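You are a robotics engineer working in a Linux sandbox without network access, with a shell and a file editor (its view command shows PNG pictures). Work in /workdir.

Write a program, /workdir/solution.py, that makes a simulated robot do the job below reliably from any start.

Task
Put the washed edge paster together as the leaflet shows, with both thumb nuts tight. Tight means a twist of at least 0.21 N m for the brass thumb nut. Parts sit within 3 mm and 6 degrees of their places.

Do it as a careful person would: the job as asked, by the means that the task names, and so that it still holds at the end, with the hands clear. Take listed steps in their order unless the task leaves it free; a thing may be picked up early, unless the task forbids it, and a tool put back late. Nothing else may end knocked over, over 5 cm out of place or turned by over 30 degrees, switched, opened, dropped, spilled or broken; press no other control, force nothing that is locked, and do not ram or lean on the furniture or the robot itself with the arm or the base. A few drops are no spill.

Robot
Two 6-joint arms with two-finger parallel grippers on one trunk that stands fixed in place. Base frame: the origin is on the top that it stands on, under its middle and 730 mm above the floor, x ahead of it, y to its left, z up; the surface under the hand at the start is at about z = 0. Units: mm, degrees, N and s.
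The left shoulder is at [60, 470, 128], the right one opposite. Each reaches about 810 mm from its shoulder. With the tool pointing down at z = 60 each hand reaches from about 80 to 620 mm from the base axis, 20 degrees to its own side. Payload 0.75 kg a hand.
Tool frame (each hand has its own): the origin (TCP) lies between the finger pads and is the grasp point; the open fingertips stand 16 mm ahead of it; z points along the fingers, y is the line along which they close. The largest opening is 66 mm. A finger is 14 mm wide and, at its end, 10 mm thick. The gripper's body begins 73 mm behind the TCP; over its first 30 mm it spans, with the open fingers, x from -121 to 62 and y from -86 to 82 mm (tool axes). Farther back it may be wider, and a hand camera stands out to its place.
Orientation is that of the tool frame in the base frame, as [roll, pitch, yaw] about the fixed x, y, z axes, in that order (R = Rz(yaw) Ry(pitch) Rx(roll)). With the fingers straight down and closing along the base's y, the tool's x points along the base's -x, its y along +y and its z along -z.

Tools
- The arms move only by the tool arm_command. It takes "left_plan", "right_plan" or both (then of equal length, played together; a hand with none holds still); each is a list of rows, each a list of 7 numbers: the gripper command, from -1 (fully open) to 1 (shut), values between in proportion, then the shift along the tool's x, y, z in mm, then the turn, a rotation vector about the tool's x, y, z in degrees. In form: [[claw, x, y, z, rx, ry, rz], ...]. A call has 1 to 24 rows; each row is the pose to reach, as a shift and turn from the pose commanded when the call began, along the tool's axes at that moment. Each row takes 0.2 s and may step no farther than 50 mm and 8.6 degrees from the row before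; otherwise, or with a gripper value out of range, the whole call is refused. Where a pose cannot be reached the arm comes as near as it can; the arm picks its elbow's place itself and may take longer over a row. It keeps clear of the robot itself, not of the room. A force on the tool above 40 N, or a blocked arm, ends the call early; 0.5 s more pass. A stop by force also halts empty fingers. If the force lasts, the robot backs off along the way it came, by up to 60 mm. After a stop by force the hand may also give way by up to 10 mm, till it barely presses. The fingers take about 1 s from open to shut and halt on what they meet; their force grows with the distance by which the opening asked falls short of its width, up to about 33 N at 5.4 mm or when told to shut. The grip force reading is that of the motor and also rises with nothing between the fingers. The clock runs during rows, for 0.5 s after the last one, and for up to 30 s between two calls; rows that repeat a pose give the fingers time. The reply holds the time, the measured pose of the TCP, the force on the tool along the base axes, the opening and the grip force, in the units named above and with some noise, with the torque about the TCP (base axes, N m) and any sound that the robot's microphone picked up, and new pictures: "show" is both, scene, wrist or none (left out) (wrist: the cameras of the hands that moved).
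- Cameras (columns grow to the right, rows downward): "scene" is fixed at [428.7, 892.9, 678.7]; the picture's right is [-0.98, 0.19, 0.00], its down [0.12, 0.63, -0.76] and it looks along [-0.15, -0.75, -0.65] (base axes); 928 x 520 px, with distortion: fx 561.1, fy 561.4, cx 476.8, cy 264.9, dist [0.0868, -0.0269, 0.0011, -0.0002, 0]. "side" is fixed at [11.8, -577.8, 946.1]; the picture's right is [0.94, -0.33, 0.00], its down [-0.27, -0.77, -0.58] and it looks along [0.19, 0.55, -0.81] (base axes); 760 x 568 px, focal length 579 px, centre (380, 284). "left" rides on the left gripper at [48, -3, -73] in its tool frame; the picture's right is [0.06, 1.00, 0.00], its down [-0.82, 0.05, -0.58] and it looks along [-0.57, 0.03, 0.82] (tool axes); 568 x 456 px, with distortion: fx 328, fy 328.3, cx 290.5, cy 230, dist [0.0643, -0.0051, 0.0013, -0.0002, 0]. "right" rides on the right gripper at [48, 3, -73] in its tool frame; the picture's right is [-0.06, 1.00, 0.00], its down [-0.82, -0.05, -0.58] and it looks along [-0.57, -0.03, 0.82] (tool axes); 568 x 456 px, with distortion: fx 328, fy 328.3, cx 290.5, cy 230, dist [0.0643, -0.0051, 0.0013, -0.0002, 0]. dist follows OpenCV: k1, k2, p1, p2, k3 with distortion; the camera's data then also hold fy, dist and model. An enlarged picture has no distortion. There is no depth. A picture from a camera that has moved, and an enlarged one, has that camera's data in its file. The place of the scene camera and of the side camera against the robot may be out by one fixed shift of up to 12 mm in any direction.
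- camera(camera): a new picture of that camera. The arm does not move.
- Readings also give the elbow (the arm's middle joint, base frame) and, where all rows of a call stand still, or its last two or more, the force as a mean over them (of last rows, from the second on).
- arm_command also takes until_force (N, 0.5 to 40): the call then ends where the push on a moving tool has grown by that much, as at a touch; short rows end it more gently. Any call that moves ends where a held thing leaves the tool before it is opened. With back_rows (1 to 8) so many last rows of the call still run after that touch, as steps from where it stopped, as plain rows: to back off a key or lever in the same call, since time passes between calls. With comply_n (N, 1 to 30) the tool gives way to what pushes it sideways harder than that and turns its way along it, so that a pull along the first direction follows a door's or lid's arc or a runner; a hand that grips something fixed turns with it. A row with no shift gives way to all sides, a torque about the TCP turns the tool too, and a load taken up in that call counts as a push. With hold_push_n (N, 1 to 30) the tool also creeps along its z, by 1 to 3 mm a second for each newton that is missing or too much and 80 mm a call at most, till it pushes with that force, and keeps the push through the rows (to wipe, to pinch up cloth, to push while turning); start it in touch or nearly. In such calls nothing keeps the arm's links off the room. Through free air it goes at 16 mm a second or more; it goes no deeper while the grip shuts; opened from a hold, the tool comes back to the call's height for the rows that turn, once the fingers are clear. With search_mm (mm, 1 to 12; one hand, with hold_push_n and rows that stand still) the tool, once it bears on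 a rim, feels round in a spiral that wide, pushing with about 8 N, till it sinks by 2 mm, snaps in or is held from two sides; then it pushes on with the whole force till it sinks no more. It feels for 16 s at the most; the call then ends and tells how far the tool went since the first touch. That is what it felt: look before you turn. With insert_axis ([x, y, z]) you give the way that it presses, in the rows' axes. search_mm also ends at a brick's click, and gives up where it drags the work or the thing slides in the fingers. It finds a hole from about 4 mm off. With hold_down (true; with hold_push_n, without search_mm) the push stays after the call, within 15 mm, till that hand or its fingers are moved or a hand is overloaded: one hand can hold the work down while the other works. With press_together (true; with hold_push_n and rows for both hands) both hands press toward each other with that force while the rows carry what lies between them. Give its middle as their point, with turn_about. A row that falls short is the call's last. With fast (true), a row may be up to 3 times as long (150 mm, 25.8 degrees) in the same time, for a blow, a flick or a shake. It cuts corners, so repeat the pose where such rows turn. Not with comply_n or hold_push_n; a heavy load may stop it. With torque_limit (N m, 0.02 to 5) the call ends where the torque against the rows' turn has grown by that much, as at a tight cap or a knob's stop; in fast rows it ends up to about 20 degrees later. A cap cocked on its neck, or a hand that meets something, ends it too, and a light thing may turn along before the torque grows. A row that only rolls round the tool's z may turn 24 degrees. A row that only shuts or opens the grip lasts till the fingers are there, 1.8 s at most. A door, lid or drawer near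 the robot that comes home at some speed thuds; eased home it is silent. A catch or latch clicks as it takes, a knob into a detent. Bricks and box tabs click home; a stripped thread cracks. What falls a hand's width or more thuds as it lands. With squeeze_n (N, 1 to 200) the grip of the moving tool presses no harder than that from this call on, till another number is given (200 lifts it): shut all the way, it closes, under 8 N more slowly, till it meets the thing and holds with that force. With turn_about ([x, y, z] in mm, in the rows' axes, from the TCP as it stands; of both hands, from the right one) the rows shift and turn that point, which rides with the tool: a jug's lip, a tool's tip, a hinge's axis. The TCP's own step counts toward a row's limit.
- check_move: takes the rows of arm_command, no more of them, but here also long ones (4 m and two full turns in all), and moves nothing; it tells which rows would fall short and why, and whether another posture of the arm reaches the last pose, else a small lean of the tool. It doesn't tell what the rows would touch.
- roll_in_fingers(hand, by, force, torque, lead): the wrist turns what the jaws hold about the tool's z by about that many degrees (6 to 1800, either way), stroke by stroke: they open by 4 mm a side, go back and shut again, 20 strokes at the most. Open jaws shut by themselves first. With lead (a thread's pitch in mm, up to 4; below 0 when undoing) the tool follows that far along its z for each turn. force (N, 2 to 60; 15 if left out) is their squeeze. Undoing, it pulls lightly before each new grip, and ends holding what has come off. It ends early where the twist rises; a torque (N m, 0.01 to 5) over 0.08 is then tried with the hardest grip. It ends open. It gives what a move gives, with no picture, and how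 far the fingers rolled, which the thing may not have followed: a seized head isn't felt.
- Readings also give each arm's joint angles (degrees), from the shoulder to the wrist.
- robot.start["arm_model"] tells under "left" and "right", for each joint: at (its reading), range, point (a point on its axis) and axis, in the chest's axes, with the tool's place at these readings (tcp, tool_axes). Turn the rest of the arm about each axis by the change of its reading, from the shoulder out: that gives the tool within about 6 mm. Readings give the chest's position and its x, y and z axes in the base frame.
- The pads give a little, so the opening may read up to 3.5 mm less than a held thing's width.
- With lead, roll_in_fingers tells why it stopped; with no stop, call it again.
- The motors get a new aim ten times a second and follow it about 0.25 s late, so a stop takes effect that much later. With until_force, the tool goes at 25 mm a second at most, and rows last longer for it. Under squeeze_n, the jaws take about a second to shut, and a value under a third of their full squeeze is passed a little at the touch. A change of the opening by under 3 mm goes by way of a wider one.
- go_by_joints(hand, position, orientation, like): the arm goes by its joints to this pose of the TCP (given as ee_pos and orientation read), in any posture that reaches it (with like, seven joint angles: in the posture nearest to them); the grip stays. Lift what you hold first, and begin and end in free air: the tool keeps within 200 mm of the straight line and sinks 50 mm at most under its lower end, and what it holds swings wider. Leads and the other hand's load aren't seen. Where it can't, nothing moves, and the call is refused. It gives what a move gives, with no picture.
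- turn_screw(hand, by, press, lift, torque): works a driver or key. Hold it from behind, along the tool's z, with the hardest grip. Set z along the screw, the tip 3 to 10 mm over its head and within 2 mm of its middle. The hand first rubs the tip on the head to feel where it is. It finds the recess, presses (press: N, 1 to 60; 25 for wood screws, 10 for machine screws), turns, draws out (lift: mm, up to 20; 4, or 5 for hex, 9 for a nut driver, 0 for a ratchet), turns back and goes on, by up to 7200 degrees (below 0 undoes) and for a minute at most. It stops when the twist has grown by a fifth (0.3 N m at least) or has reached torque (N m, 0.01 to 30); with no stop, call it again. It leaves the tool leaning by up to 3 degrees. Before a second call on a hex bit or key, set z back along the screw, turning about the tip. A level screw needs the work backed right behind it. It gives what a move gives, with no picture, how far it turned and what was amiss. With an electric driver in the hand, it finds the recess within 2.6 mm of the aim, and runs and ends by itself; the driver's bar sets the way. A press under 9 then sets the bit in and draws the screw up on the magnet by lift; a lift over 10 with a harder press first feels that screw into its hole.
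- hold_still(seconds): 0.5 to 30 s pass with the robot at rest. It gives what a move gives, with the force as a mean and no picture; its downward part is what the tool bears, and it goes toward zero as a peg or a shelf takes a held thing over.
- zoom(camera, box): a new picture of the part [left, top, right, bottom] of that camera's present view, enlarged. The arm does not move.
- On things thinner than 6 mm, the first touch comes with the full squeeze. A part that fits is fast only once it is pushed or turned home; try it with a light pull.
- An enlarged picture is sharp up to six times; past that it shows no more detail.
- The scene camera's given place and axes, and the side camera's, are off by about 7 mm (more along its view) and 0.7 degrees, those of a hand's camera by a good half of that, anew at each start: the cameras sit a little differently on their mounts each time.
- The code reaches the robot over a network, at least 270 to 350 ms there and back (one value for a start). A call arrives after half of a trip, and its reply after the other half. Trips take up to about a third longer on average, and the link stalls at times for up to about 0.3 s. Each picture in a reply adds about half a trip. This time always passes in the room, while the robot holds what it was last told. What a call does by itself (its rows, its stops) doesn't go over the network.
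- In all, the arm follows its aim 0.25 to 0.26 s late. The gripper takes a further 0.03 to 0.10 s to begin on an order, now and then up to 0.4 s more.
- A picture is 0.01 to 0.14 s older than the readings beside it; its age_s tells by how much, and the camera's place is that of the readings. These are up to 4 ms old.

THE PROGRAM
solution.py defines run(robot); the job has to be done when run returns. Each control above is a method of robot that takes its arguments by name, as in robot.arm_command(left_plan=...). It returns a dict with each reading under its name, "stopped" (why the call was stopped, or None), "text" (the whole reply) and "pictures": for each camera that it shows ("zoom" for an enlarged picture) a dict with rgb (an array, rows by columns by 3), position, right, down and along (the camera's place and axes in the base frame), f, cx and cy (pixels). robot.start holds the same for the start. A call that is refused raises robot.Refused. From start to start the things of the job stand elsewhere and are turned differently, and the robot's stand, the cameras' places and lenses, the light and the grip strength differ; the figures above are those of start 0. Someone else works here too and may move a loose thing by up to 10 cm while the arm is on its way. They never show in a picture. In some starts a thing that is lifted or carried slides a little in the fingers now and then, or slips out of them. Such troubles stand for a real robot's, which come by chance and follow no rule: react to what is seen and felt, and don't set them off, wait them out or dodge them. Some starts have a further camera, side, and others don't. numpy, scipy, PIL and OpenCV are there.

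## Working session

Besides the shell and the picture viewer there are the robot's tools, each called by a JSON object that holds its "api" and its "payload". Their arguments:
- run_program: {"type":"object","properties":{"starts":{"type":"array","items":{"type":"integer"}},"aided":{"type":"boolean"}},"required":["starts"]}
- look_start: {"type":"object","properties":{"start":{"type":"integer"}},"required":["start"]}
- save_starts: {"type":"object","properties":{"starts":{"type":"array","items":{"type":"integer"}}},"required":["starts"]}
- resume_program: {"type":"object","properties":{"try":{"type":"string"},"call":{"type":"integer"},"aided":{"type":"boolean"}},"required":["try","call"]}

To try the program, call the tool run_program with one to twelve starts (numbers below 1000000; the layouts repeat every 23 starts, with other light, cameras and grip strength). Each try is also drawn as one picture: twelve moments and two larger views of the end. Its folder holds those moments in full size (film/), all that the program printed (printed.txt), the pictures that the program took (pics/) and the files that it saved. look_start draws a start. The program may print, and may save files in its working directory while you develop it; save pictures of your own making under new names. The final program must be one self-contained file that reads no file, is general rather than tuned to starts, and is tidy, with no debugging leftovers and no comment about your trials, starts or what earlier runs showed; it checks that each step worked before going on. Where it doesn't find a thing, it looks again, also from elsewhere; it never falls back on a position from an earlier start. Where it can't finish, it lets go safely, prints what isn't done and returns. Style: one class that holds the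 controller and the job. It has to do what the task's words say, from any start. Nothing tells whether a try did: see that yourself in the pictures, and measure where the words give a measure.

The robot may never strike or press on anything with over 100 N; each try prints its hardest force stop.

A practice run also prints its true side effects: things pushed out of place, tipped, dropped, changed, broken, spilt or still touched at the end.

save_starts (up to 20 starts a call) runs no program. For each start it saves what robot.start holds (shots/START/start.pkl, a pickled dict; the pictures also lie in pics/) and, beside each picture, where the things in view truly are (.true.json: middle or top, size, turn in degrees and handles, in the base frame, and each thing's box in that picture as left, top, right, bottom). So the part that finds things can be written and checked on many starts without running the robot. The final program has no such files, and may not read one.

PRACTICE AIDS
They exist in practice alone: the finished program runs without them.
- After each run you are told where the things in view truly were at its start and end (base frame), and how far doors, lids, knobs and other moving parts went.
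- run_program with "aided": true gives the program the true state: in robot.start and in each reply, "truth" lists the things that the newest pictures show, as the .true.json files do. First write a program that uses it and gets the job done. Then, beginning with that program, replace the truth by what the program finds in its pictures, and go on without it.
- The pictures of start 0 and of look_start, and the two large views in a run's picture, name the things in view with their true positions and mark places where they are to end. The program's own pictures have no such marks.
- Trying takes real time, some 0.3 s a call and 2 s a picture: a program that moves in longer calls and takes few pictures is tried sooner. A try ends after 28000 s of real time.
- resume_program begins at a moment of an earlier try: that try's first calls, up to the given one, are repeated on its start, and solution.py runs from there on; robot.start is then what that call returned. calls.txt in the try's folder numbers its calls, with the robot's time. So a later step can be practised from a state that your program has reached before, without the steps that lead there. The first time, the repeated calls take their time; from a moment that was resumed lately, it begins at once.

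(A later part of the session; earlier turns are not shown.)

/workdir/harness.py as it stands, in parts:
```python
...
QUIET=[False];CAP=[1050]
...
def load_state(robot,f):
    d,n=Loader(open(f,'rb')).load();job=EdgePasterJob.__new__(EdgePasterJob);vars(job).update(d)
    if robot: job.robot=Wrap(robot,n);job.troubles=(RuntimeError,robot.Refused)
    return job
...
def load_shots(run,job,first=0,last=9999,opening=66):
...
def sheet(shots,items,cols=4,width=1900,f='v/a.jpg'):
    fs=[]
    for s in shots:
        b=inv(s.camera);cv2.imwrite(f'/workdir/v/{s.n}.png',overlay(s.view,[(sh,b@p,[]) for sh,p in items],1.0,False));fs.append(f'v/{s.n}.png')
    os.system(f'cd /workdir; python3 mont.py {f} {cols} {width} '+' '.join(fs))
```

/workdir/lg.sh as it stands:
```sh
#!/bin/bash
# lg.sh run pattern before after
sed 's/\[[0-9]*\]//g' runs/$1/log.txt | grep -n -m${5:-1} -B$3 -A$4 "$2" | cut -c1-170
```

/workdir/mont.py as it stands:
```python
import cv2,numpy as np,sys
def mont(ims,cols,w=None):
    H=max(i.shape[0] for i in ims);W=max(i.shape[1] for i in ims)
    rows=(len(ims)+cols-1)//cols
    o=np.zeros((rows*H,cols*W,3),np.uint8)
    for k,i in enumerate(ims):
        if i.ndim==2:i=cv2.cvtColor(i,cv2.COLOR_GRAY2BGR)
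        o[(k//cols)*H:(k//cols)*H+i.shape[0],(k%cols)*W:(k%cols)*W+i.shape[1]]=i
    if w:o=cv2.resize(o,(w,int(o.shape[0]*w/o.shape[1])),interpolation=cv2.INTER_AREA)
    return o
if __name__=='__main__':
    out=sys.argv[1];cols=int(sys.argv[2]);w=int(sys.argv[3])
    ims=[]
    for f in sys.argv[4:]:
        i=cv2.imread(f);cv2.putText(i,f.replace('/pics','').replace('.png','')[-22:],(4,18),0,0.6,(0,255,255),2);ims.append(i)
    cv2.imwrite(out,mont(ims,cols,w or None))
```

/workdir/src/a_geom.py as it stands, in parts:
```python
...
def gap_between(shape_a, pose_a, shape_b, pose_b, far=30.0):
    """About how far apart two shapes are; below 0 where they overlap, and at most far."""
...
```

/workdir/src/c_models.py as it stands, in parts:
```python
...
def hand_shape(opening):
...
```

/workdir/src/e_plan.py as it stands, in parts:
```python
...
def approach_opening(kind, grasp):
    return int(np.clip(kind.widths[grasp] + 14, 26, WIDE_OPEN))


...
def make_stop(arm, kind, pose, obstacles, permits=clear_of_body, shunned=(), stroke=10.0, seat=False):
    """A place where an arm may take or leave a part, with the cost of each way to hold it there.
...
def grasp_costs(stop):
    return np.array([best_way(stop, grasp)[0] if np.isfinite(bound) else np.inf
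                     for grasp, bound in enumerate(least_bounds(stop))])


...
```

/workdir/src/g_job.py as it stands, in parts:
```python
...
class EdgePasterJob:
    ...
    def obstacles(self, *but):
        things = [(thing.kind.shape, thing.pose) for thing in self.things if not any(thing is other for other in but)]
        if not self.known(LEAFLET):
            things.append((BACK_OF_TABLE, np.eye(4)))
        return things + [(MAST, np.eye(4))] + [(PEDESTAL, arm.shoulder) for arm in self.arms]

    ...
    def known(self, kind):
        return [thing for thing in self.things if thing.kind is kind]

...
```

{"api": "run_program", "payload": {"starts": [93,97,98,100,103,104,106,122], "aided": true}}

```text
start 93: the program ran to its end; ended at 1220 s after 692 calls; force stops 0; side effects: none; picture: runs/041_start93/film.png
truly, at the start (base frame, mm): edge paster frame middle [258.0, 18.0, 59.0], turned -174.0 degrees; white paste trough middle [294.0, 238.0, 13.0], turned 25.0 degrees; brass bearing middle [377.0, 366.0, 12.0], turned 37.0 degrees; blue bearing middle [167.0, 364.0, 17.0], turned -93.0 degrees; keeper plate middle [425.0, -7.0, 6.0], turned 124.0 degrees; brass bearing middle [477.0, 65.0, 12.0], turned -82.0 degrees; blue bearing middle [404.0, 167.0, 17.0], turned 2.0 degrees; keeper plate middle [200.0, -279.0, 6.0], turned -2.0 degrees; steel paste roller middle [394.0, -250.0, 34.0], turned -84.0 degrees; grey rubber roller middle [188.0, -175.0, 15.0], turned 178.0 degrees; red paste wiper middle [196.0, 202.0, 38.0], turned -109.0 degrees; yellow feed table middle [426.0, 255.0, 39.0], turned 19.0 degrees; brass thumb nut middle [305.0, -253.0, 9.0], turned -25.0 degrees; brass thumb nut middle [218.0, -108.0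, 9.0], turned -156.0 degrees; roller cradle middle [428.0, -236.0, 18.0], turned -84.0 degrees; leaflet middle [624.0, 6.0, 133.0], turned -90.0 degrees
truly, at the end (base frame, mm): edge paster frame middle [258.0, 17.0, 59.0], turned -174.0 degrees; white paste trough middle [258.0, 10.0, 27.0], turned -174.0 degrees; brass bearing middle [181.0, 1.0, 46.0], turned 6.0 degrees; blue bearing middle [181.0, 1.0, 75.0], turned -174.0 degrees; keeper plate middle [336.0, 18.0, 99.0], turned -173.0 degrees; brass bearing middle [337.0, 17.0, 46.0], turned 6.0 degrees; keeper plate middle [182.0, 2.0, 99.0], turned 6.0 degrees; steel paste roller middle [250.0, 9.0, 52.0], turned -174.0 degrees; grey rubber roller middle [259.0, 9.0, 86.0], turned 6.0 degrees; red paste wiper middle [262.0, -27.0, 52.0], turned -174.0 degrees; yellow feed table middle [253.0, 59.0, 53.0], turned -174.0 degrees; brass thumb nut middle [184.0, -22.0, 113.0], turned 11.0 degrees; brass thumb nut middle [339.0, -6.0, 113.0], turned 152.0 degrees; letter a block middle [323.0, 586.0, 14.0], turned -90.0 degrees; letter e block middle [255.0, 586.0, 14.0], turned -96.0 degrees; letter h block middle [323.0, 648.0, 14.0], turned -82.0 degrees
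Trouble: the brass bearing is not where it was.
The edge paster is put together, and both thumb nuts are tight. 
real 1337 cpu 144 calls 692

start 97: the program ran to its end; ended at 1257 s after 718 calls; force stops 0; side effects: none; picture: runs/041_start97/film.png
truly, at the start (base frame, mm): edge paster frame middle [311.0, -67.0, 59.0], turned -90.0 degrees; white paste trough middle [152.0, 167.0, 13.0], turned 21.0 degrees; brass bearing middle [297.0, 89.0, 12.0], turned -34.0 degrees; blue bearing middle [101.0, 340.0, 17.0], turned 12.0 degrees; keeper plate middle [218.0, -281.0, 6.0], turned -168.0 degrees; brass bearing middle [329.0, 153.0, 12.0], turned 119.0 degrees; blue bearing middle [448.0, -33.0, 17.0], turned 169.0 degrees; keeper plate middle [492.0, -416.0, 6.0], turned -128.0 degrees; steel paste roller middle [335.0, -398.0, 34.0], turned -99.0 degrees; grey rubber roller middle [526.0, -498.0, 15.0], turned -149.0 degrees; red paste wiper middle [111.0, -142.0, 38.0], turned 170.0 degrees; yellow feed table middle [519.0, 247.0, 39.0], turned 99.0 degrees; brass thumb nut middle [328.0, -248.0, 9.0], turned -122.0 degrees; brass thumb nut middle [206.0, -427.0, 9.0], turned -139.0 degrees; letter a block middle [323.0, 486.0, 14.0], turned -90.0 degrees; letter h block middle [323.0, 548.0, 14.0], turned -82.0 degrees
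truly, at the end (base frame, mm): edge paster frame middle [311.0, -67.0, 59.0], turned -90.0 degrees; white paste trough middle [320.0, -67.0, 27.0], turned -90.0 degrees; brass bearing middle [320.0, 11.0, 46.0], turned 90.0 degrees; blue bearing middle [320.0, 12.0, 75.0], turned -90.0 degrees; keeper plate middle [319.0, -144.0, 99.0], turned 89.0 degrees; brass bearing middle [319.0, -145.0, 46.0], turned -90.0 degrees; blue bearing middle [319.0, -145.0, 75.0], turned -90.0 degrees; keeper plate middle [319.0, 11.0, 99.0], turned -91.0 degrees; steel paste roller middle [320.0, -77.0, 52.0], turned -90.0 degrees; grey rubber roller middle [320.0, -68.0, 86.0], turned -90.0 degrees; red paste wiper middle [355.0, -67.0, 52.0], turned -90.0 degrees; yellow feed table middle [270.0, -67.0, 53.0], turned -90.0 degrees; brass thumb nut middle [342.0, -145.0, 113.0], turned -146.0 degrees; brass thumb nut middle [343.0, 11.0, 113.0], turned -25.0 degrees; letter a block middle [323.0, 486.0, 14.0], turned -90.0 degrees; letter h block middle [323.0, 548.0, 14.0], turned -82.0 degrees
Trouble: the left hand was held up: stopped in row 1 (left hand): the held thing left the tool; the commanded pose is now the measured one.
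Trouble: the thumb nut is not tight yet.
The edge paster is put together, and both thumb nuts are tight. 
real 1304 cpu 114 calls 718

start 98: the program ran to its end; ended at 1234 s after 742 calls; force stops 0; side effects: none; picture: runs/041_start98/film.png
truly, at the start (base frame, mm): edge paster frame middle [312.0, -50.0, 59.0], turned -90.0 degrees; white paste trough middle [160.0, 123.0, 13.0], turned -143.0 degrees; brass bearing middle [440.0, 164.0, 12.0], turned -172.0 degrees; blue bearing middle [177.0, 226.0, 17.0], turned 125.0 degrees; keeper plate middle [160.0, -268.0, 6.0], turned 131.0 degrees; brass bearing middle [248.0, 275.0, 12.0], turned -68.0 degrees; blue bearing middle [162.0, 370.0, 17.0], turned 110.0 degrees; keeper plate middle [194.0, -424.0, 6.0], turned -100.0 degrees; steel paste roller middle [405.0, -339.0, 34.0], turned -94.0 degrees; grey rubber roller middle [453.0, -103.0, 15.0], turned -71.0 degrees; red paste wiper middle [397.0, 257.0, 38.0], turned -147.0 degrees; yellow feed table middle [293.0, 426.0, 39.0], turned -101.0 degrees; brass thumb nut middle [237.0, -205.0, 9.0], turned -24.0 degrees; brass thumb nut middle [134.0, -144.0, 9.0], turned 133.0 degrees; leaflet middle [624.0, -50.0, 133.0], turned -90.0 degrees; roller cradle middle [441.0, -331.0, 18.0], turned -94.0 degrees
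truly, at the end (base frame, mm): edge paster frame middle [312.0, -50.0, 59.0], turned -90.0 degrees; white paste trough middle [319.0, -49.0, 27.0], turned 90.0 degrees; brass bearing middle [320.0, 29.0, 46.0], turned 90.0 degrees; blue bearing middle [320.0, 29.0, 75.0], turned 90.0 degrees; keeper plate middle [321.0, -127.0, 99.0], turned 90.0 degrees; brass bearing middle [320.0, -128.0, 46.0], turned -90.0 degrees; blue bearing middle [320.0, -128.0, 75.0], turned 90.0 degrees; keeper plate middle [319.0, 29.0, 99.0], turned 90.0 degrees; steel paste roller middle [320.0, -59.0, 52.0], turned -90.0 degrees; grey rubber roller middle [320.0, -49.0, 86.0], turned -90.0 degrees; red paste wiper middle [356.0, -50.0, 52.0], turned -90.0 degrees; yellow feed table middle [269.0, -50.0, 53.0], turned -90.0 degrees; brass thumb nut middle [343.0, -128.0, 113.0], turned 174.0 degrees; brass thumb nut middle [343.0, 28.0, 113.0], turned -154.0 degrees; letter a block middle [323.0, 536.0, 14.0], turned -90.0 degrees; letter e block middle [255.0, 536.0, 14.0], turned -96.0 degrees
Trouble: the left hand was held up: stopped in row 1 (left hand): the held thing left the tool; the commanded pose is now the measured one.
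The edge paster is put together, and both thumb nuts are tight. 
real 1281 cpu 115 calls 742

start 100: the program ran to its end; ended at 1305 s after 676 calls; force stops 0; side effects: none; picture: runs/041_start100/film.png
truly, at the start (base frame, mm): edge paster frame middle [312.0, -100.0, 59.0], turned -90.0 degrees; white paste trough middle [302.0, 123.0, 13.0], turned -31.0 degrees; brass bearing middle [275.0, 255.0, 12.0], turned -107.0 degrees; blue bearing middle [532.0, 204.0, 17.0], turned 25.0 degrees; keeper plate middle [452.0, -45.0, 6.0], turned -49.0 degrees; brass bearing middle [395.0, 67.0, 12.0], turned -46.0 degrees; blue bearing middle [148.0, 55.0, 17.0], turned -172.0 degrees; keeper plate middle [466.0, -186.0, 6.0], turned -110.0 degrees; steel paste roller middle [131.0, -199.0, 21.0], turned 71.0 degrees; grey rubber roller middle [412.0, -244.0, 15.0], turned -180.0 degrees; red paste wiper middle [129.0, 339.0, 16.0], turned 180.0 degrees; yellow feed table middle [420.0, 293.0, 39.0], turned 113.0 degrees; brass thumb nut middle [256.0, -414.0, 9.0], turned -157.0 degrees; brass thumb nut middle [387.0, -592.0, 9.0], turned -22.0 degrees; roller cradle middle [395.0, -370.0, 18.0], turned -90.0 degrees; leaflet middle [624.0, -100.0, 133.0], turned -90.0 degrees
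truly, at the end (base frame, mm): edge paster frame middle [312.0, -100.0, 59.0], turned -90.0 degrees; white paste trough middle [320.0, -100.0, 27.0], turned 90.0 degrees; brass bearing middle [320.0, -21.0, 46.0], turned 90.0 degrees; blue bearing middle [320.0, -21.0, 75.0], turned 90.0 degrees; keeper plate middle [319.0, -22.0, 99.0], turned -90.0 degrees; brass bearing middle [320.0, -178.0, 46.0], turned -90.0 degrees; blue bearing middle [320.0, -178.0, 75.0], turned -90.0 degrees; keeper plate middle [320.0, -178.0, 99.0], turned 90.0 degrees; steel paste roller middle [319.0, -110.0, 52.0], turned -90.0 degrees; grey rubber roller middle [319.0, -100.0, 86.0], turned -90.0 degrees; red paste wiper middle [356.0, -100.0, 52.0], turned -90.0 degrees; yellow feed table middle [270.0, -100.0, 53.0], turned -90.0 degrees; brass thumb nut middle [343.0, -22.0, 113.0], turned 63.0 degrees; brass thumb nut middle [343.0, -178.0, 113.0], turned -9.0 degrees; letter a block middle [323.0, 486.0, 14.0], turned -90.0 degrees; letter h block middle [323.0, 548.0, 14.0], turned -82.0 degrees
The edge paster is put together, and both thumb nuts are tight. 
real 1337 cpu 150 calls 676

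start 103: the program ran to its end; ended at 1325 s after 850 calls; force stops 0; side effects: none; picture: runs/041_start103/film.png
truly, at the start (base frame, mm): edge paster frame middle [354.0, -1.0, 59.0], turned -6.0 degrees; white paste trough middle [223.0, 166.0, 13.0], turned -49.0 degrees; brass bearing middle [542.0, 319.0, 12.0], turned 68.0 degrees; blue bearing middle [200.0, 415.0, 17.0], turned -31.0 degrees; keeper plate middle [268.0, -178.0, 6.0], turned -68.0 degrees; brass bearing middle [336.0, 283.0, 12.0], turned -161.0 degrees; blue bearing middle [399.0, 318.0, 17.0], turned -1.0 degrees; keeper plate middle [128.0, 59.0, 6.0], turned -94.0 degrees; steel paste roller middle [363.0, -247.0, 34.0], turned -90.0 degrees; grey rubber roller middle [134.0, -238.0, 15.0], turned 135.0 degrees; red paste wiper middle [206.0, 293.0, 38.0], turned -3.0 degrees; yellow feed table middle [458.0, 197.0, 39.0], turned -97.0 degrees; brass thumb nut middle [76.0, -296.0, 9.0], turned -14.0 degrees; brass thumb nut middle [492.0, -316.0, 9.0], turned -3.0 degrees; roller cradle middle [398.0, -237.0, 18.0], turned -90.0 degrees; leaflet middle [619.0, 2.0, 133.0], turned -91.0 degrees
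truly, at the end (base frame, mm): edge paster frame middle [354.0, -1.0, 59.0], turned -6.0 degrees; white paste trough middle [354.0, 8.0, 27.0], turned 174.0 degrees; brass bearing middle [433.0, 0.0, 46.0], turned -6.0 degrees; blue bearing middle [432.0, -1.0, 75.0], turned -6.0 degrees; keeper plate middle [433.0, -2.0, 99.0], turned 175.0 degrees; brass bearing middle [277.0, 15.0, 46.0], turned 174.0 degrees; blue bearing middle [276.0, 14.0, 75.0], turned -6.0 degrees; keeper plate middle [276.0, 15.0, 99.0], turned 174.0 degrees; steel paste roller middle [366.0, 7.0, 52.0], turned -6.0 degrees; grey rubber roller middle [353.0, 6.0, 86.0], turned 175.0 degrees; red paste wiper middle [358.0, 44.0, 52.0], turned -6.0 degrees; yellow feed table middle [349.0, -42.0, 53.0], turned -6.0 degrees; brass thumb nut middle [434.0, 22.0, 113.0], turned 57.0 degrees; brass thumb nut middle [279.0, 37.0, 113.0], turned 52.0 degrees; brown bag bundle middle [190.0, -650.0, 71.0], turned -90.0 degrees; letter a block middle [323.0, 636.0, 14.0], turned -90.0 degrees
Trouble: the thumb nut is not tight yet.
The edge paster is put together, and both thumb nuts are tight. 
real 1399 cpu 118 calls 850

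start 104: the program ran to its end; ended at 1767 s after 982 calls; force stops 0; side effects: none; picture: runs/041_start104/film.png
truly, at the start (base frame, mm): edge paster frame middle [196.0, -177.0, 59.0], turned 2.0 degrees; white paste trough middle [289.0, -23.0, 13.0], turned 64.0 degrees; brass bearing middle [70.0, 45.0, 12.0], turned 105.0 degrees; blue bearing middle [64.0, 274.0, 17.0], turned 7.0 degrees; keeper plate middle [477.0, 19.0, 6.0], turned 164.0 degrees; brass bearing middle [212.0, 176.0, 12.0], turned 0.0 degrees; blue bearing middle [317.0, 193.0, 17.0], turned -82.0 degrees; keeper plate middle [187.0, 79.0, 6.0], turned 44.0 degrees; steel paste roller middle [373.0, -230.0, 34.0], turned -93.0 degrees; grey rubber roller middle [133.0, -332.0, 15.0], turned -158.0 degrees; red paste wiper middle [427.0, 102.0, 38.0], turned 18.0 degrees; yellow feed table middle [646.0, 327.0, 39.0], turned -83.0 degrees; brass thumb nut middle [234.0, -368.0, 9.0], turned 71.0 degrees; brass thumb nut middle [389.0, -14.0, 9.0], turned 23.0 degrees; letter a block middle [323.0, 586.0, 14.0], turned -90.0 degrees; letter e block middle [255.0, 586.0, 14.0], turned -96.0 degrees
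truly, at the end (base frame, mm): edge paster frame middle [195.0, -177.0, 59.0], turned 2.0 degrees; white paste trough middle [196.0, -168.0, 27.0], turned 2.0 degrees; brass bearing middle [118.0, -172.0, 46.0], turned -178.0 degrees; blue bearing middle [273.0, -166.0, 75.0], turned -178.0 degrees; keeper plate middle [273.0, -166.0, 99.0], turned -177.0 degrees; brass bearing middle [274.0, -166.0, 46.0], turned 2.0 degrees; blue bearing middle [117.0, -172.0, 75.0], turned 2.0 degrees; keeper plate middle [117.0, -171.0, 99.0], turned -178.0 degrees; steel paste roller middle [206.0, -168.0, 52.0], turned 2.0 degrees; grey rubber roller middle [194.0, -169.0, 86.0], turned -178.0 degrees; red paste wiper middle [194.0, -133.0, 52.0], turned 2.0 degrees; yellow feed table middle [197.0, -218.0, 53.0], turned 2.0 degrees; brass thumb nut middle [116.0, -149.0, 113.0], turned 164.0 degrees; brass thumb nut middle [272.0, -142.0, 113.0], turned -143.0 degrees; letter a block middle [323.0, 586.0, 14.0], turned -90.0 degrees; letter e block middle [255.0, 586.0, 14.0], turned -96.0 degrees
Trouble: the brass bearing is not where it was.
Trouble: the steel roller has slid too far in the fingers.
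Trouble: the rubber roller is not where it was.
The thumb nut does not sit right.
Trouble: the left hand was held up: stopped in row 18 (left hand): the held thing left the tool; the commanded pose is now the measured one.
The edge paster is put together, and both thumb nuts are tight. 
real 1810 cpu 277 calls 982

start 106: the program ran to its end; ended at 1424 s after 745 calls; force stops 0; side effects: none; picture: runs/041_start106/film.png
truly, at the start (base frame, mm): edge paster frame middle [400.0, -23.0, 59.0], turned 103.0 degrees; white paste trough middle [232.0, 171.0, 13.0], turned -117.0 degrees; brass bearing middle [446.0, 214.0, 12.0], turned 132.0 degrees; blue bearing middle [319.0, 424.0, 17.0], turned 5.0 degrees; keeper plate middle [241.0, -92.0, 6.0], turned -91.0 degrees; brass bearing middle [73.0, 185.0, 12.0], turned 58.0 degrees; blue bearing middle [127.0, 20.0, 17.0], turned -71.0 degrees; keeper plate middle [276.0, -316.0, 6.0], turned -12.0 degrees; steel paste roller middle [399.0, -267.0, 34.0], turned -101.0 degrees; grey rubber roller middle [247.0, -291.0, 15.0], turned 71.0 degrees; red paste wiper middle [122.0, -47.0, 38.0], turned 164.0 degrees; yellow feed table middle [408.0, 347.0, 39.0], turned -24.0 degrees; brass thumb nut middle [236.0, -147.0, 9.0], turned -133.0 degrees; brass thumb nut middle [222.0, -465.0, 9.0], turned 140.0 degrees; roller cradle middle [435.0, -264.0, 18.0], turned -101.0 degrees; leaflet middle [624.0, -50.0, 133.0], turned -90.0 degrees
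truly, at the end (base frame, mm): edge paster frame middle [400.0, -23.0, 59.0], turned 103.0 degrees; white paste trough middle [392.0, -26.0, 27.0], turned 103.0 degrees; brass bearing middle [374.0, 51.0, 46.0], turned -77.0 degrees; blue bearing middle [374.0, 51.0, 75.0], turned 103.0 degrees; keeper plate middle [374.0, 50.0, 99.0], turned -77.0 degrees; brass bearing middle [410.0, -102.0, 46.0], turned 103.0 degrees; blue bearing middle [410.0, -102.0, 75.0], turned -77.0 degrees; keeper plate middle [409.0, -102.0, 99.0], turned -77.0 degrees; steel paste roller middle [390.0, -14.0, 52.0], turned 103.0 degrees; grey rubber roller middle [392.0, -26.0, 86.0], turned -77.0 degrees; red paste wiper middle [356.0, -33.0, 52.0], turned 104.0 degrees; yellow feed table middle [440.0, -15.0, 53.0], turned 103.0 degrees; brass thumb nut middle [387.0, -106.0, 113.0], turned -4.0 degrees; brass thumb nut middle [352.0, 46.0, 113.0], turned -32.0 degrees; letter a block middle [323.0, 536.0, 14.0], turned -90.0 degrees; letter e block middle [255.0, 536.0, 14.0], turned -96.0 degrees
Trouble: the right hand was held up: stopped in row 8 (right hand): the held thing left the tool; the commanded pose is now the measured one.
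Trouble: the right hand was held up: stopped in row 9 (right hand): the held thing left the tool; the commanded pose is now the measured one.
The edge paster is put together, and both thumb nuts are tight. 
real 1435 cpu 165 calls 745

start 122: the program ran to its end; ended at 382 s after 180 calls; force stops 0; side effects: none; picture: runs/041_start122/film.png
truly, at the start (base frame, mm): edge paster frame middle [273.0, 30.0, 59.0], turned -84.0 degrees; white paste trough middle [323.0, 211.0, 13.0], turned -137.0 degrees; brass bearing middle [106.0, 115.0, 12.0], turned -137.0 degrees; blue bearing middle [460.0, 171.0, 17.0], turned -15.0 degrees; keeper plate middle [98.0, -149.0, 6.0], turned 147.0 degrees; brass bearing middle [432.0, 106.0, 12.0], turned -116.0 degrees; blue bearing middle [236.0, 441.0, 17.0], turned 174.0 degrees; keeper plate middle [453.0, -172.0, 6.0], turned 122.0 degrees; steel paste roller middle [515.0, -338.0, 26.0], turned -29.0 degrees; grey rubber roller middle [188.0, -289.0, 15.0], turned 51.0 degrees; red paste wiper middle [289.0, 321.0, 38.0], turned 142.0 degrees; yellow feed table middle [469.0, 333.0, 39.0], turned -123.0 degrees; brass thumb nut middle [377.0, -154.0, 9.0], turned -80.0 degrees; brass thumb nut middle [139.0, -272.0, 9.0], turned -27.0 degrees; roller cradle middle [420.0, -310.0, 18.0], turned -90.0 degrees; leaflet middle [625.0, 33.0, 133.0], turned -90.0 degrees
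truly, at the end (base frame, mm): edge paster frame middle [273.0, 30.0, 59.0], turned -84.0 degrees; white paste trough middle [282.0, 30.0, 27.0], turned 96.0 degrees; brass bearing middle [19.0, 57.0, 12.0], turned -17.0 degrees; blue bearing middle [460.0, 171.0, 17.0], turned -15.0 degrees; keeper plate middle [98.0, -149.0, 6.0], turned 147.0 degrees; brass bearing middle [273.0, 109.0, 46.0], turned -84.0 degrees; blue bearing middle [236.0, 441.0, 17.0], turned 174.0 degrees; keeper plate middle [453.0, -172.0, 6.0], turned 122.0 degrees; steel paste roller middle [515.0, -338.0, 26.0], turned -29.0 degrees; grey rubber roller middle [188.0, -289.0, 15.0], turned 51.0 degrees; red paste wiper middle [289.0, 321.0, 38.0], turned 142.0 degrees; yellow feed table middle [469.0, 333.0, 39.0], turned -123.0 degrees; brass thumb nut middle [377.0, -154.0, 9.0], turned -80.0 degrees; brass thumb nut middle [139.0, -272.0, 9.0], turned -27.0 degrees; letter a block middle [323.0, 586.0, 14.0], turned -90.0 degrees; letter e block middle [255.0, 586.0, 14.0], turned -96.0 degrees
Trouble: the right hand was held up: stopped in row 12 (right hand): the held thing left the tool; the commanded pose is now the measured one.
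Trouble: no hand can get at the brass bearing.
Trouble: no hand can get at the brass bearing.
Trouble: no hand can get at the brass bearing.
Trouble: no hand can get at the brass bearing.
Trouble: no hand can get at the brass bearing.
Not done: brass bearing, steel roller, blue bearing, rubber roller, keeper plate, thumb nut, feed table, wiper 
real 553 cpu 121 calls 180
```

```bash
cd /workdir; python3 sm.py 041 | cut -c1-260; ./lg.sh 041_start122 "Trouble" 12 14 1; grep -n "left the tool" -B4 runs/041_start122/replies.txt | grep -v truth | cut -c1-150; ls runs/041_start122/pics | tail -32 | grep png | tr '\n' ' '
```

```text
041_start100 fing ['0.96', '0.97'] cal 0.72 held 0.53 frame 0.6 seated 0.71 15 loose [0.65, 0.71, 0.79] room 1.9 retries {} lowq []
041_start103 fing ['0.95', '0.97'] cal 0.67 held 0.61 frame 0.59 seated 0.63 16 loose [0.66, 0.72, 0.79] room 1.5 retries {'thumb nut': 2} lowq [('cradle', 0.59)]
041_start104 fing ['0.95', '0.97'] cal 0.17 held 0.6 frame 0.66 seated 0.68 20 loose [0.0, 0.18, 0.66] room -2.6 retries {'thumb nut': 3} lowq [('cradle', 0.53), ('steel roller', 0.43), ('thumb nut', 0.61), ('brass bearing', 0.59), ('rubber roller', 0.25), ('r
041_start106 fing ['0.96', '0.95'] cal 0.68 held 0.61 frame 0.54 seated 0.61 17 loose [0.67, 0.71, 0.74] room 1.6 retries {} lowq [('cradle', 0.56), ('steel roller', 0.47), ('brass bearing', 0.55)]
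041_start122 fing ['0.97', '0.98'] cal 0.73 held 0.64 frame 0.68 seated 0.77 2 loose [0.7, 0.76, 0.89] room 4.8 retries {} lowq []
041_start93 fing ['0.97', '0.96'] cal 0.7 held 0.68 frame 0.7 seated 0.68 15 loose [0.0, 0.73, 0.76] room 1.6 retries {'trough': 1, 'feed table': 4} lowq [('cradle', 0.58)]
041_start97 fing ['0.97', '0.98'] cal 0.67 held 0.63 frame 0.69 seated 0.63 16 loose [0.7, 0.71, 0.73] room 1.8 retries {'thumb nut': 2} lowq []
041_start98 fing ['0.97', '0.98'] cal 0.67 held 0.63 frame 0.66 seated 0.6 15 loose [0.69, 0.71, 0.77] room 1.6 retries {} lowq [('cradle', 0.56)]
84-== call 110 t=262.4 brass bearing
85-  frame: 0.72 of 400 [ 0.2  0.1  0.3  0.  -0.1 -0. ]
86-  seated brass bearing: 0.77 of 373 [-0.7 -0.1 -1.3 -0.3 -0.1  0.3]
87-== call 113 t=266.5 brass bearing
88-brass bearing: right hand, cost 0.9, to the frame
89-  brass bearing: 0.70 of 400 [ 0.8  0.4 -1.2 -0.   0.   0.3]
90-  at the part [-1.2 -0.9  0.8  0.3 -0.4 -0.1]
91-  closed to 25.5 on 26
92-    z 21.3 miss [-0.3 -1.2 -3.  -0.5  0.   0. ]
93-  held brass bearing: 0.65 of 400 [-0.7 -0.1  0.4 -0.1  0.3 -0. ] 25.5
94-  vantage [1, 52]
95-   SAID 127 heard: thud stopped in row 12 (right hand): the held thing left the tool; the commanded pose is now the measured one
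96:Trouble: the right hand was held up: stopped in row 12 (right hand): the held thing left the tool; the commanded pose is now the measured one.
97-== call 128 t=298.3 brass bearing
98-  brass bearing: 0.75@[19. 57. -0.] 0.74@[18. 57.  0.] 0.71@[18. 57. 24.]
99-Trouble: no hand can get at the brass bearing.
100-== call 148 t=324.0 brass bearing
101-Trouble: no hand can get at the brass bearing.
102-== call 156 t=324.0 brass bearing
103-Trouble: no hand can get at the brass bearing.
104-== call 164 t=324.0 brass bearing
105-Trouble: no hand can get at the brass bearing.
106-== call 172 t=324.0 brass bearing
107-Trouble: no hand can get at the brass bearing.
108-Not done: brass bearing, steel roller, blue bearing, rubber roller, keeper plate, thumb nut, feed table, wiper
216-125 arm_command t=292.6 right pos=[114.6, 104.0, 36.5] F=[0.1, 3.0, -5.4] op=25.5 gf=20.1 stop=None 
219:127 arm_command t=296.8 right pos=[147.2, 95.0, 169.2] F=[-3.3, -14.6, -4.0] op=0.0 gf=15.7 stop=stopped in row 12 (right hand): the held thing le
068_left.png 072_left.png 082_left.png 086_left.png 089_left.png 101_left.png 108_left.png 118_left.png 120_left.png 123_left.png 139_left.png 144_right.png 154_right.png 160_right.png 166_left.png 168_left.png 
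```

```bash
cd /workdir; ./lg.sh 041_start97 "not tight" 22 22 1 | cut -c1-120; echo ======; ./lg.sh 041_start103 "not tight" 16 22 1 | cut -c1-120
```

```text
406-    wrist 158 twist 0.03 foot 105.0
407-    twists [0.23 0.28]
408-    at the nut [ 0.1 -0.1  5.3]
409-    at the nut [ 1.2 -0.1  6.8]
410-   SAID 590 stopped in row 6 (left hand): the torque grew by the amount asked; the commanded pose is now the measure
411-    wrist -136 twist 0.03 foot 105.0
412-   SAID 594 stopped in row 1 (left hand): the held thing left the tool; the commanded pose is now the measured one
413-Trouble: the left hand was held up: stopped in row 1 (left hand): the held thing left the tool; the commanded pose i
414-== call 596 t=1061.7 thumb nut
415-  frame: 0.80 of 400 [ 0.2  0.   0.5 -0.   0.  -0.1]
416-    at the nut [-0.3  0.5 18.6]
417-    at the nut [-0.  -0.1  8. ]
418-    at the nut [-0.  -0.2  4.6]
419-    at the nut [-0.3  0.   1.5]
420-    at the nut [-0.3  0.1  1.7]
421-   SAID 609 stopped in row 11 (left hand): the held thing left the tool; the commanded pose is now the measured one
422-    wrist 31 twist 0.01 foot 112.6
423-    twists [-0.02 -0.05  0.02 -0.01 -0.01 -0.01]
424-    at the nut [ 0.1 -0.4 11.8]
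425-    at the nut [-0.2 -1.2  9.5]
426-  frame: 0.81 of 400 [-0.2 -0.3  0.4 -0.  -0.  -0. ]
427-  seated thumb nut: 0.78 of 318 [-0.1  0.2 -6.7 -0.2  0.3  0. ]
428:Trouble: the thumb nut is not tight yet.
429-== call 625 t=1105.6 thumb nut
430-  frame: 0.79 of 400 [ 0.1 -0.1  0.6 -0.1  0.  -0. ]
431-    at the nut [-0.1  0.2 25.3]
432-    at the nut [-0.1  0.   7. ]
433-    at the nut [-0.7 -0.3  4.4]
434-    at the nut [ 0.3 -0.5  5.1]
435-    at the nut [-0.6 -0.2 -1.5]
436-   SAID 637 stopped in row 3 (left hand): the torque grew by the amount asked; the commanded pose is now the measure
437-    wrist -158 twist -0.09 foot 105.4
438-    twists [0.07 0.05 0.08 0.04 0.15 0.24 0.23 0.28 0.31 0.33]
439-  frame: 0.88 of 383 [-0.1  0.   0.6 -0.   0.   0. ]
440-  seated thumb nut: 0.74 of 318 [-0.2  0.4 -0.8 -0.1  0.1 -0.1]
441-== call 654 t=1141.7 thumb nut
442-== call 654 t=1141.7 feed table
443-feed table: left hand, cost 1.6, to the frame
444-  feed table: 0.98 of 400 [-0.   0.2 -0.1  0.1 -0.2 -0.7]
445-  at the part [-0.3 -0.2 -1.8 -0.1  0.1 -0. ]
446-  closed to 7.2 on 8
447-    z 21.4 miss [-0.6 -1.  -1.8  0.  -0.  -0.1]
448-  held feed table: 0.97 of 350 [-0.3 -0.   0.1 -0.1  0.4 -0.1] 7.2
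449-  vantage [0, 29, 12]
450-  held feed table: 0.95 of 349 [ 0.2  0.  -0.   0.1 -0.4  0. ] 7.2
======
406-    wrist 32 twist 0.06 foot 106.6
407-    wrist 160 twist 0.03 foot 106.6
408-    at the nut [-0.9 -1.   1.8]
409-    at the nut [-0.4 -0.9  0.7]
410-    wrist 32 twist 0.06 foot 105.2
411-    wrist 160 twist 0.04 foot 105.2
412-    at the nut [-0.6 -1.7  3. ]
413-    at the nut [-2.   0.3 -4.3]
414-    wrist 32 twist 0.10 foot 105.0
415-   SAID 755 stopped in row 6 (left hand): the held thing left the tool; the commanded pose is now the measured one
416-    wrist 63 twist -0.02 foot 105.0
417-    twists [-0.01 -0.02 -0.04 -0.03 -0.08 -0.03]
418-    at the nut [-7.7 -6.9 27. ]
419-    at the nut [-6.6 -3.8 11.6]
420-  frame: 0.83 of 400 [ 0.2  0.1  0.5 -0.  -0.  -0. ]
421-  seated thumb nut: 0.68 of 269 [-0.   0.2 -0.4 -0.   0.  -0. ]
422:Trouble: the thumb nut is not tight yet.
423-== call 771 t=1193.6 thumb nut
424-  frame: 0.81 of 400 [-0.2  0.3  0.4 -0.  -0.   0. ]
425-    at the nut [ 1.1 -2.7 26. ]
426-    at the nut [-0.3  1.2  6.5]
427-    at the nut [0.2 0.7 4.8]
428-    at the nut [ 1.1 -1.2  1.6]
429-    at the nut [-0.3  0.8 -2. ]
430-   SAID 783 stopped in row 3 (left hand): the torque grew by the amount asked; the commanded pose is now the measure
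431-    wrist -153 twist -0.24 foot 105.5
432-    twists [0.05 0.3  0.31]
433-  frame: 0.80 of 379 [ 0.3 -0.3  0.4 -0.  -0.   0. ]
434-  seated thumb nut: 0.71 of 311 [-0.1  0.2 -0.8 -0.2  0.2 -0. ]
435-== call 792 t=1221.2 thumb nut
436-== call 792 t=1221.2 feed table
437-feed table: left hand, cost 1.0, to the frame
438-  feed table: 0.95 of 400 [ 0.3 -0.1 -0.3  0.1 -0.   0.2]
439-  at the part [ 0.3 -0.  -1.2  0.1  0.1  0. ]
440-  closed to 7.3 on 8
441-    z 21.9 miss [ 1.   0.3 -1.2  0.2 -0.   0.2]
442-  held feed table: 0.95 of 400 [ 0.1  0.   0.1  0.1 -0.  -0.2] 7.3
443-  vantage [0, 0, 0, 6, 0, 0, 8, 35, 27]
444-  held feed table: 0.94 of 400 [ 0.1 -0.  -0.  -0.1 -0.1  0.2] 7.3
```

```bash
cd /workdir; grep -v " truth " runs/041_start103/replies.txt | awk '$1>=742 && $1<=768' | cut -c1-140; python3 - <<'EOF'
import pickle,numpy as np
np.set_printoptions(precision=2,suppress=True,linewidth=170)
J=pickle.load(open('/workdir/runs/041_start103/f/jlog.pkl','rb'))
idx=[i for i,j in enumerate(J) if j[0]=='left' and j[8] is None and abs(j[4][5]+160)<3]
for i in idx[-22:]:
    h,r0,a0,l0,it,r1,a1,l1,_=J[i];print(i,r0[:5],'want',(it-r0)[:5],'got',(r1-r0)[:5],'aim',(a1-a0)[:5])
EOF
```

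```text
742 arm_command t=1134.2 left pos=[430.0, 19.0, 130.3] F=[-5.7, 8.0, -2.6] op=41.8 gf=0.0 stop=None 
743 arm_command t=1137.9 left pos=[430.7, 18.8, 128.7] F=[-4.7, 6.1, -3.2] op=41.8 gf=0.1 stop=None 
744 arm_command t=1139.2 left pos=[431.2, 18.9, 127.5] F=[-4.1, 4.6, 0.0] op=41.8 gf=0.0 stop=None 
745 arm_command t=1140.4 left pos=[430.7, 18.5, 127.3] F=[-1.2, 1.3, 3.9] op=27.2 gf=21.8 stop=None 
746 arm_command t=1146.5 left pos=[430.8, 18.2, 126.2] F=[2.1, -4.1, 4.4] op=27.0 gf=21.9 stop=None 
747 arm_command t=1150.5 left pos=[430.9, 18.4, 125.6] F=[-8.1, 9.1, 0.1] op=26.5 gf=21.8 stop=None 
748 arm_command t=1151.7 left pos=[430.9, 18.3, 125.6] F=[9.9, -12.3, 5.8] op=26.5 gf=22.1 stop=None 
749 arm_command t=1152.9 left pos=[430.1, 19.0, 128.1] F=[-6.3, 7.9, -3.2] op=41.7 gf=0.1 stop=None 
750 arm_command t=1156.6 left pos=[431.1, 18.0, 129.6] F=[5.9, -7.4, 3.3] op=41.7 gf=0.0 stop=None 
751 arm_command t=1157.8 left pos=[429.6, 20.0, 122.2] F=[-4.6, 5.2, -0.6] op=41.7 gf=0.1 stop=None 
752 arm_command t=1160.0 left pos=[432.7, 18.4, 131.9] F=[9.9, -14.1, 2.5] op=41.7 gf=0.1 stop=None 
753 arm_command t=1161.5 left pos=[431.1, 17.3, 131.7] F=[0.1, -1.3, -1.3] op=27.0 gf=22.0 stop=None 
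754 arm_command t=1167.2 left pos=[430.4, 19.4, 134.1] F=[5.2, -7.0, 0.7] op=27.0 gf=21.8 stop=None 
755 arm_command t=1169.1 left pos=[434.3, 20.4, 139.3] F=[-0.9, 1.6, -1.2] op=0.1 gf=16.0 stop=stopped in row 6 (left hand): the held thing 
756 arm_command t=1170.1 left pos=[429.1, 16.9, 139.9] F=[-6.5, 8.8, -3.0] op=0.1 gf=16.3 stop=None 
757 arm_command t=1171.2 left pos=[429.1, 16.8, 140.0] F=[-4.4, 6.5, -3.1] op=0.1 gf=16.6 stop=None 
758 arm_command t=1172.3 left pos=[429.3, 16.9, 140.1] F=[-4.4, 6.0, -2.4] op=0.1 gf=16.0 stop=None 
759 arm_command t=1173.3 left pos=[429.3, 16.9, 140.2] F=[-5.4, 5.9, -3.3] op=0.1 gf=16.7 stop=None 
760 arm_command t=1174.3 left pos=[429.3, 16.9, 140.2] F=[-4.6, 5.5, -2.3] op=0.1 gf=16.5 stop=None 
761 arm_command t=1175.4 left pos=[429.2, 17.0, 140.3] F=[-5.5, 7.2, -2.6] op=0.1 gf=17.3 stop=None 
762 arm_command t=1176.8 left pos=[425.5, 13.1, 147.7] F=[-0.5, 0.4, -4.0] op=0.1 gf=16.6 stop=None 
763 arm_command t=1178.2 left pos=[424.7, 12.8, 146.0] F=[12.1, -13.4, 2.3] op=42.0 gf=0.0 stop=None 
764 arm_command t=1181.3 left pos=[423.9, 12.7, 153.8] F=[4.3, -4.6, 0.1] op=42.0 gf=0.0 stop=None 
765 arm_command t=1183.9 left pos=[425.0, 15.9, 138.3] F=[1.6, -2.5, 3.5] op=42.0 gf=0.0 stop=None 
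766 arm_command t=1186.0 left pos=[428.6, 15.1, 139.4] F=[-3.2, 2.9, 1.6] op=42.0 gf=0.1 stop=None 
767 arm_command t=1187.5 left pos=[427.9, 13.5, 139.1] F=[0.8, -2.0, 4.8] op=0.2 gf=17.4 stop=None 
768 arm_command t=1189.1 left pos=[444.5, 22.7, 140.4] F=[13.6, -12.6, 9.5] op=40.9 gf=0.0 stop=None 
261 [-50.43  47.54  31.31  -0.11  93.09] want [ 0.04  1.35 -1.05 -0.08  0.85] got [ 0.02  1.43 -1.59  0.01  1.16] aim [ 0.04  0.92 -0.32 -0.28  0.3 ]
262 [-50.41  48.97  29.72  -0.1   94.25] want [ 0.01  0.29  0.59 -0.09 -0.33] got [-0.02  0.2   1.66 -0.21 -1.06] aim [ 0.01  0.17  1.39 -0.03 -0.7 ]
263 [-50.42  49.18  31.48  -0.31  93.18] want [ 0.    0.17 -1.15  0.18  0.73] got [ 0.01  0.4  -1.67  0.2   0.84] aim [ 0.    0.07 -0.85  0.38  0.31]
264 [-50.58  50.2   30.01   0.01  93.92] want [ 0.18 -0.59  0.07 -0.2   0.19] got [ 0.3  -0.91 -0.13 -0.3   0.07] aim [ 0.27 -1.2   0.07 -0.24 -0.02]
265 [-50.28  49.28  29.88  -0.29  93.99] want [ 0.    0.33  0.2  -0.21  0.12] got [ 0.03  0.28  0.93 -0.39  0.16] aim [ 0.    1.81  0.94 -0.28  0.05]
266 [-50.45  50.    30.31  -0.48  94.01] want [ 0.   -0.38  0.    0.43 -0.08] got [-0.01 -0.16 -0.71  0.5   0.16] aim [ 0.   -1.39  0.    0.68 -0.34]
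267 [-50.46  49.84  29.6    0.01  94.17] want [ 0.06  0.    0.28 -0.2   0.07] got [ 0.02 -0.97  1.42 -0.23 -0.13] aim [ 0.17 -0.    0.2  -0.42  0.63]
268 [-50.47  48.58  30.38  -0.49  93.89] want [ 0.07  1.16 -0.04  0.3   0.03] got [ 0.08  1.17  0.25  0.39 -0.18] aim [ 0.17  1.72  0.66  0.44 -0.45]
269 [-50.4   49.75  30.63  -0.1   93.71] want [ 0.    0.    0.   -0.1  -0.02] got [ 0.01  0.04 -0.03  0.    0.  ] aim [ 0.    0.    0.   -0.29 -0.02]
270 [-50.53  50.06  31.07  -0.31  93.28] want [ 0.13 -0.06 -0.99  0.12  0.82] got [ 0.03 -0.08 -0.97  0.41  0.62] aim [ 0.19 -0.05 -1.24  0.35  0.88]
271 [-50.49  49.99  30.01  -0.3   94.12] want [0.09 0.18 0.   0.11 0.04] got [ 0.01  0.02  0.2   0.1  -0.21] aim [ 0.19  0.92 -0.    0.25  0.04]
272 [-50.58  50.33  29.2   -0.09  94.48] want [ 0.18  0.19  0.18 -0.09  0.12] got [ 0.05  0.09  1.2  -0.12 -0.18] aim [ 0.24  0.72  0.58 -0.15  0.22]
273 [-50.53  50.41  30.4   -0.21  94.3 ] want [ 0.13 -0.42  0.    0.02 -0.43] got [ 0.16 -1.06  0.29 -0.08 -1.16] aim [ 0.05 -2.33  0.    0.02 -1.05]
274 [-51.14  48.08  28.98  -1.01  94.59] want [ 0.74  1.98  1.3   0.83 -0.63] got [ 0.14  0.71  1.52  0.41 -0.48] aim [0.3  2.12 0.64 0.56 0.17]
275 [-51.    48.78  30.5   -0.6   94.11] want [ 0.6   1.27 -0.23  0.41 -0.15] got [ 0.19  0.7  -1.51  0.1   0.28] aim [ 0.24  0.51 -0.87  0.16 -0.32]
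276 [-49.36  49.28  29.33   0.11  92.85] want [-0.   -2.4   0.88 -0.   -0.88] got [-1.34 -3.28 -0.51 -0.31 -0.02] aim [-0.   -5.45 -0.07 -0.   -1.54]
277 [-50.73  35.7   39.81  -0.21  92.51] want [ 0.26 10.65 -9.46 -0.02  0.58] got [ 0.2  10.2  -8.91  0.03  0.48] aim [  0.31  12.12 -10.09  -0.02   0.66]
278 [-50.45  46.79  29.3   -0.22  93.6 ] want [0.07 1.99 1.03 0.03 0.36] got [0.14 1.71 1.63 0.01 0.23] aim [0.09 2.24 0.83 0.03 0.88]
279 [-50.31  48.5   30.93  -0.2   93.84] want [-0.06  1.12 -0.9   0.02  0.38] got [ 0.    1.1  -1.02  0.    0.57] aim [-0.17  1.06 -1.16  0.02  0.3 ]
280 [-50.31  49.6   29.91  -0.2   94.41] want [-0.06  0.47  0.    0.02 -0.1 ] got [-0.02  0.64 -0.5  -0.01 -0.13] aim [-0.03  0.44 -0.    0.02 -0.28]
281 [-50.36  50.29  29.41  -0.19  94.22] want [ 0.    0.    0.   -0.02  0.47] got [0.02 0.07 0.5  0.01 0.32] aim [ 0.    0.    0.   -0.02  0.69]
282 [-50.35  50.37  29.91  -0.18  94.53] want [ 0.    0.    0.   -0.07 -0.24] got [-0.03 -0.02 -0.13 -0.01 -0.52] aim [ 0.    0.    0.   -0.22 -0.71]
```

```bash
cd /workdir; cat > t50.py <<'EOF'
exec(open('/workdir/harness.py').read())
QUIET[0]=True
job=load_state(None,'runs/041_start122/f/state148.pkl');shots=load_shots('041_start122',job,128,148)
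th=[t for t in job.known(BRASS_BEARING) if not t.seat][0];print(th.pose)
sheet(shots[:3],[(th.kind.shape,th.pose)],3,1500)
for a in job.arms:
    st=make_stop(a,th.kind,th.pose,job.obstacles(th),lambda *a:True);c=grasp_costs(st);print(a.hand,np.isfinite(c).sum(),np.sort(c)[:5])
    out=[]
    for row in np.flatnonzero(np.isfinite(st.bounds)):
        T=st.ways.tools[row];op=approach_opening(th.kind,st.ways.grasps[row])
        out.append((round(gap_between(hand_shape(op),T,MAST,np.eye(4)),1),round(gap_between(hand_shape(op-8),T,MAST,np.eye(4)),1),round(st.bounds[row],1),int(st.ways.grasps[row])//72))
    print(sorted(out)[::-1][:6])
EOF
python3 t50.py; grep -v " truth " runs/041_start122/replies.txt | awk '$1>=120 && $1<=130' | cut -c1-120;  tail -12 runs/041_start122/calls.txt
```

```text
[[ 0.96  0.28 -0.   18.57]
 [-0.28  0.96  0.   56.75]
 [ 0.   -0.    1.   -0.1 ]
 [ 0.    0.    0.    1.  ]]
left 2 [1.76 1.76  inf  inf  inf]
[(np.float64(5.6), np.float64(5.3), np.float64(1.2), 0), (np.float64(5.6), np.float64(5.3), np.float64(1.2), 0), (np.float64(-6.3), np.float64(-6.3), np.float64(1.2), 0), (np.float64(-6.3), np.float64(-6.3), np.float64(1.2), 0), (np.float64(-21.2), np.float64(-21.2), np.float64(0.2), 0), (np.float64(-21.2), np.float64(-21.2), np.float64(0.2), 0)]
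right 0 [inf inf inf inf inf]
[(np.float64(-6.3), np.float64(-6.3), np.float64(0.5), 0), (np.float64(-6.3), np.float64(-6.3), np.float64(0.5), 0), (np.float64(-13.2), np.float64(-13.2), np.float64(0.1), 0), (np.float64(-13.2), np.float64(-13.2), np.float64(0.1), 0), (np.float64(-21.2), np.float64(-21.2), np.float64(0.6), 0), (np.float64(-21.2), np.float64(-21.2), np.float64(0.6), 0)]
120 arm_command t=285.6 right pos=[115.0, 105.1, 30.2] F=[0.0, 1.4, 2.7] op=40.1 gf=0.1 stop=None 
121 arm_command t=286.7 right pos=[113.4, 106.5, 25.2] F=[0.7, 1.4, 3.7] op=40.1 gf=0.1 stop=None 
122 arm_command t=287.8 right pos=[113.8, 106.0, 20.0] F=[-2.1, -6.4, 1.7] op=40.1 gf=0.1 stop=None 
123 arm_command t=288.8 right pos=[114.6, 104.4, 17.7] F=[-1.3, -10.1, 0.1] op=40.1 gf=0.0 stop=None 
124 arm_command t=290.2 right pos=[114.5, 104.4, 17.5] F=[-1.4, -9.0, 1.0] op=25.5 gf=20.2 stop=None 
125 arm_command t=292.6 right pos=[114.6, 104.0, 36.5] F=[0.1, 3.0, -5.4] op=25.5 gf=20.1 stop=None 
127 arm_command t=296.8 right pos=[147.2, 95.0, 169.2] F=[-3.3, -14.6, -4.0] op=0.0 gf=15.7 stop=stopped in row 12 (righ
128 arm_command t=298.3 right pos=[145.9, 96.7, 170.5] F=[3.6, 20.1, 4.1] op=0.0 gf=15.9 stop=None 
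129 arm_command t=300.2 right pos=[145.7, 96.5, 172.2] F=[2.4, 13.1, 2.6] op=66.0 gf=0.2 stop=None 
130 go_by_joints t=301.2 right pos=[145.4, 96.7, 171.7] F=[-0.8, 0.7, -0.9] op=66.0 gf=0.0 stop=None 
169 368.9 s check_move
170 369.3 s check_move
171 369.7 s check_move
172 370.1 s check_move
173 370.7 s check_move
174 371.1 s check_move
175 377.6 s check_move
176 377.9 s check_move
177 380.4 s check_move
178 380.8 s check_move
179 381.2 s check_move
180 381.6 s check_move
```

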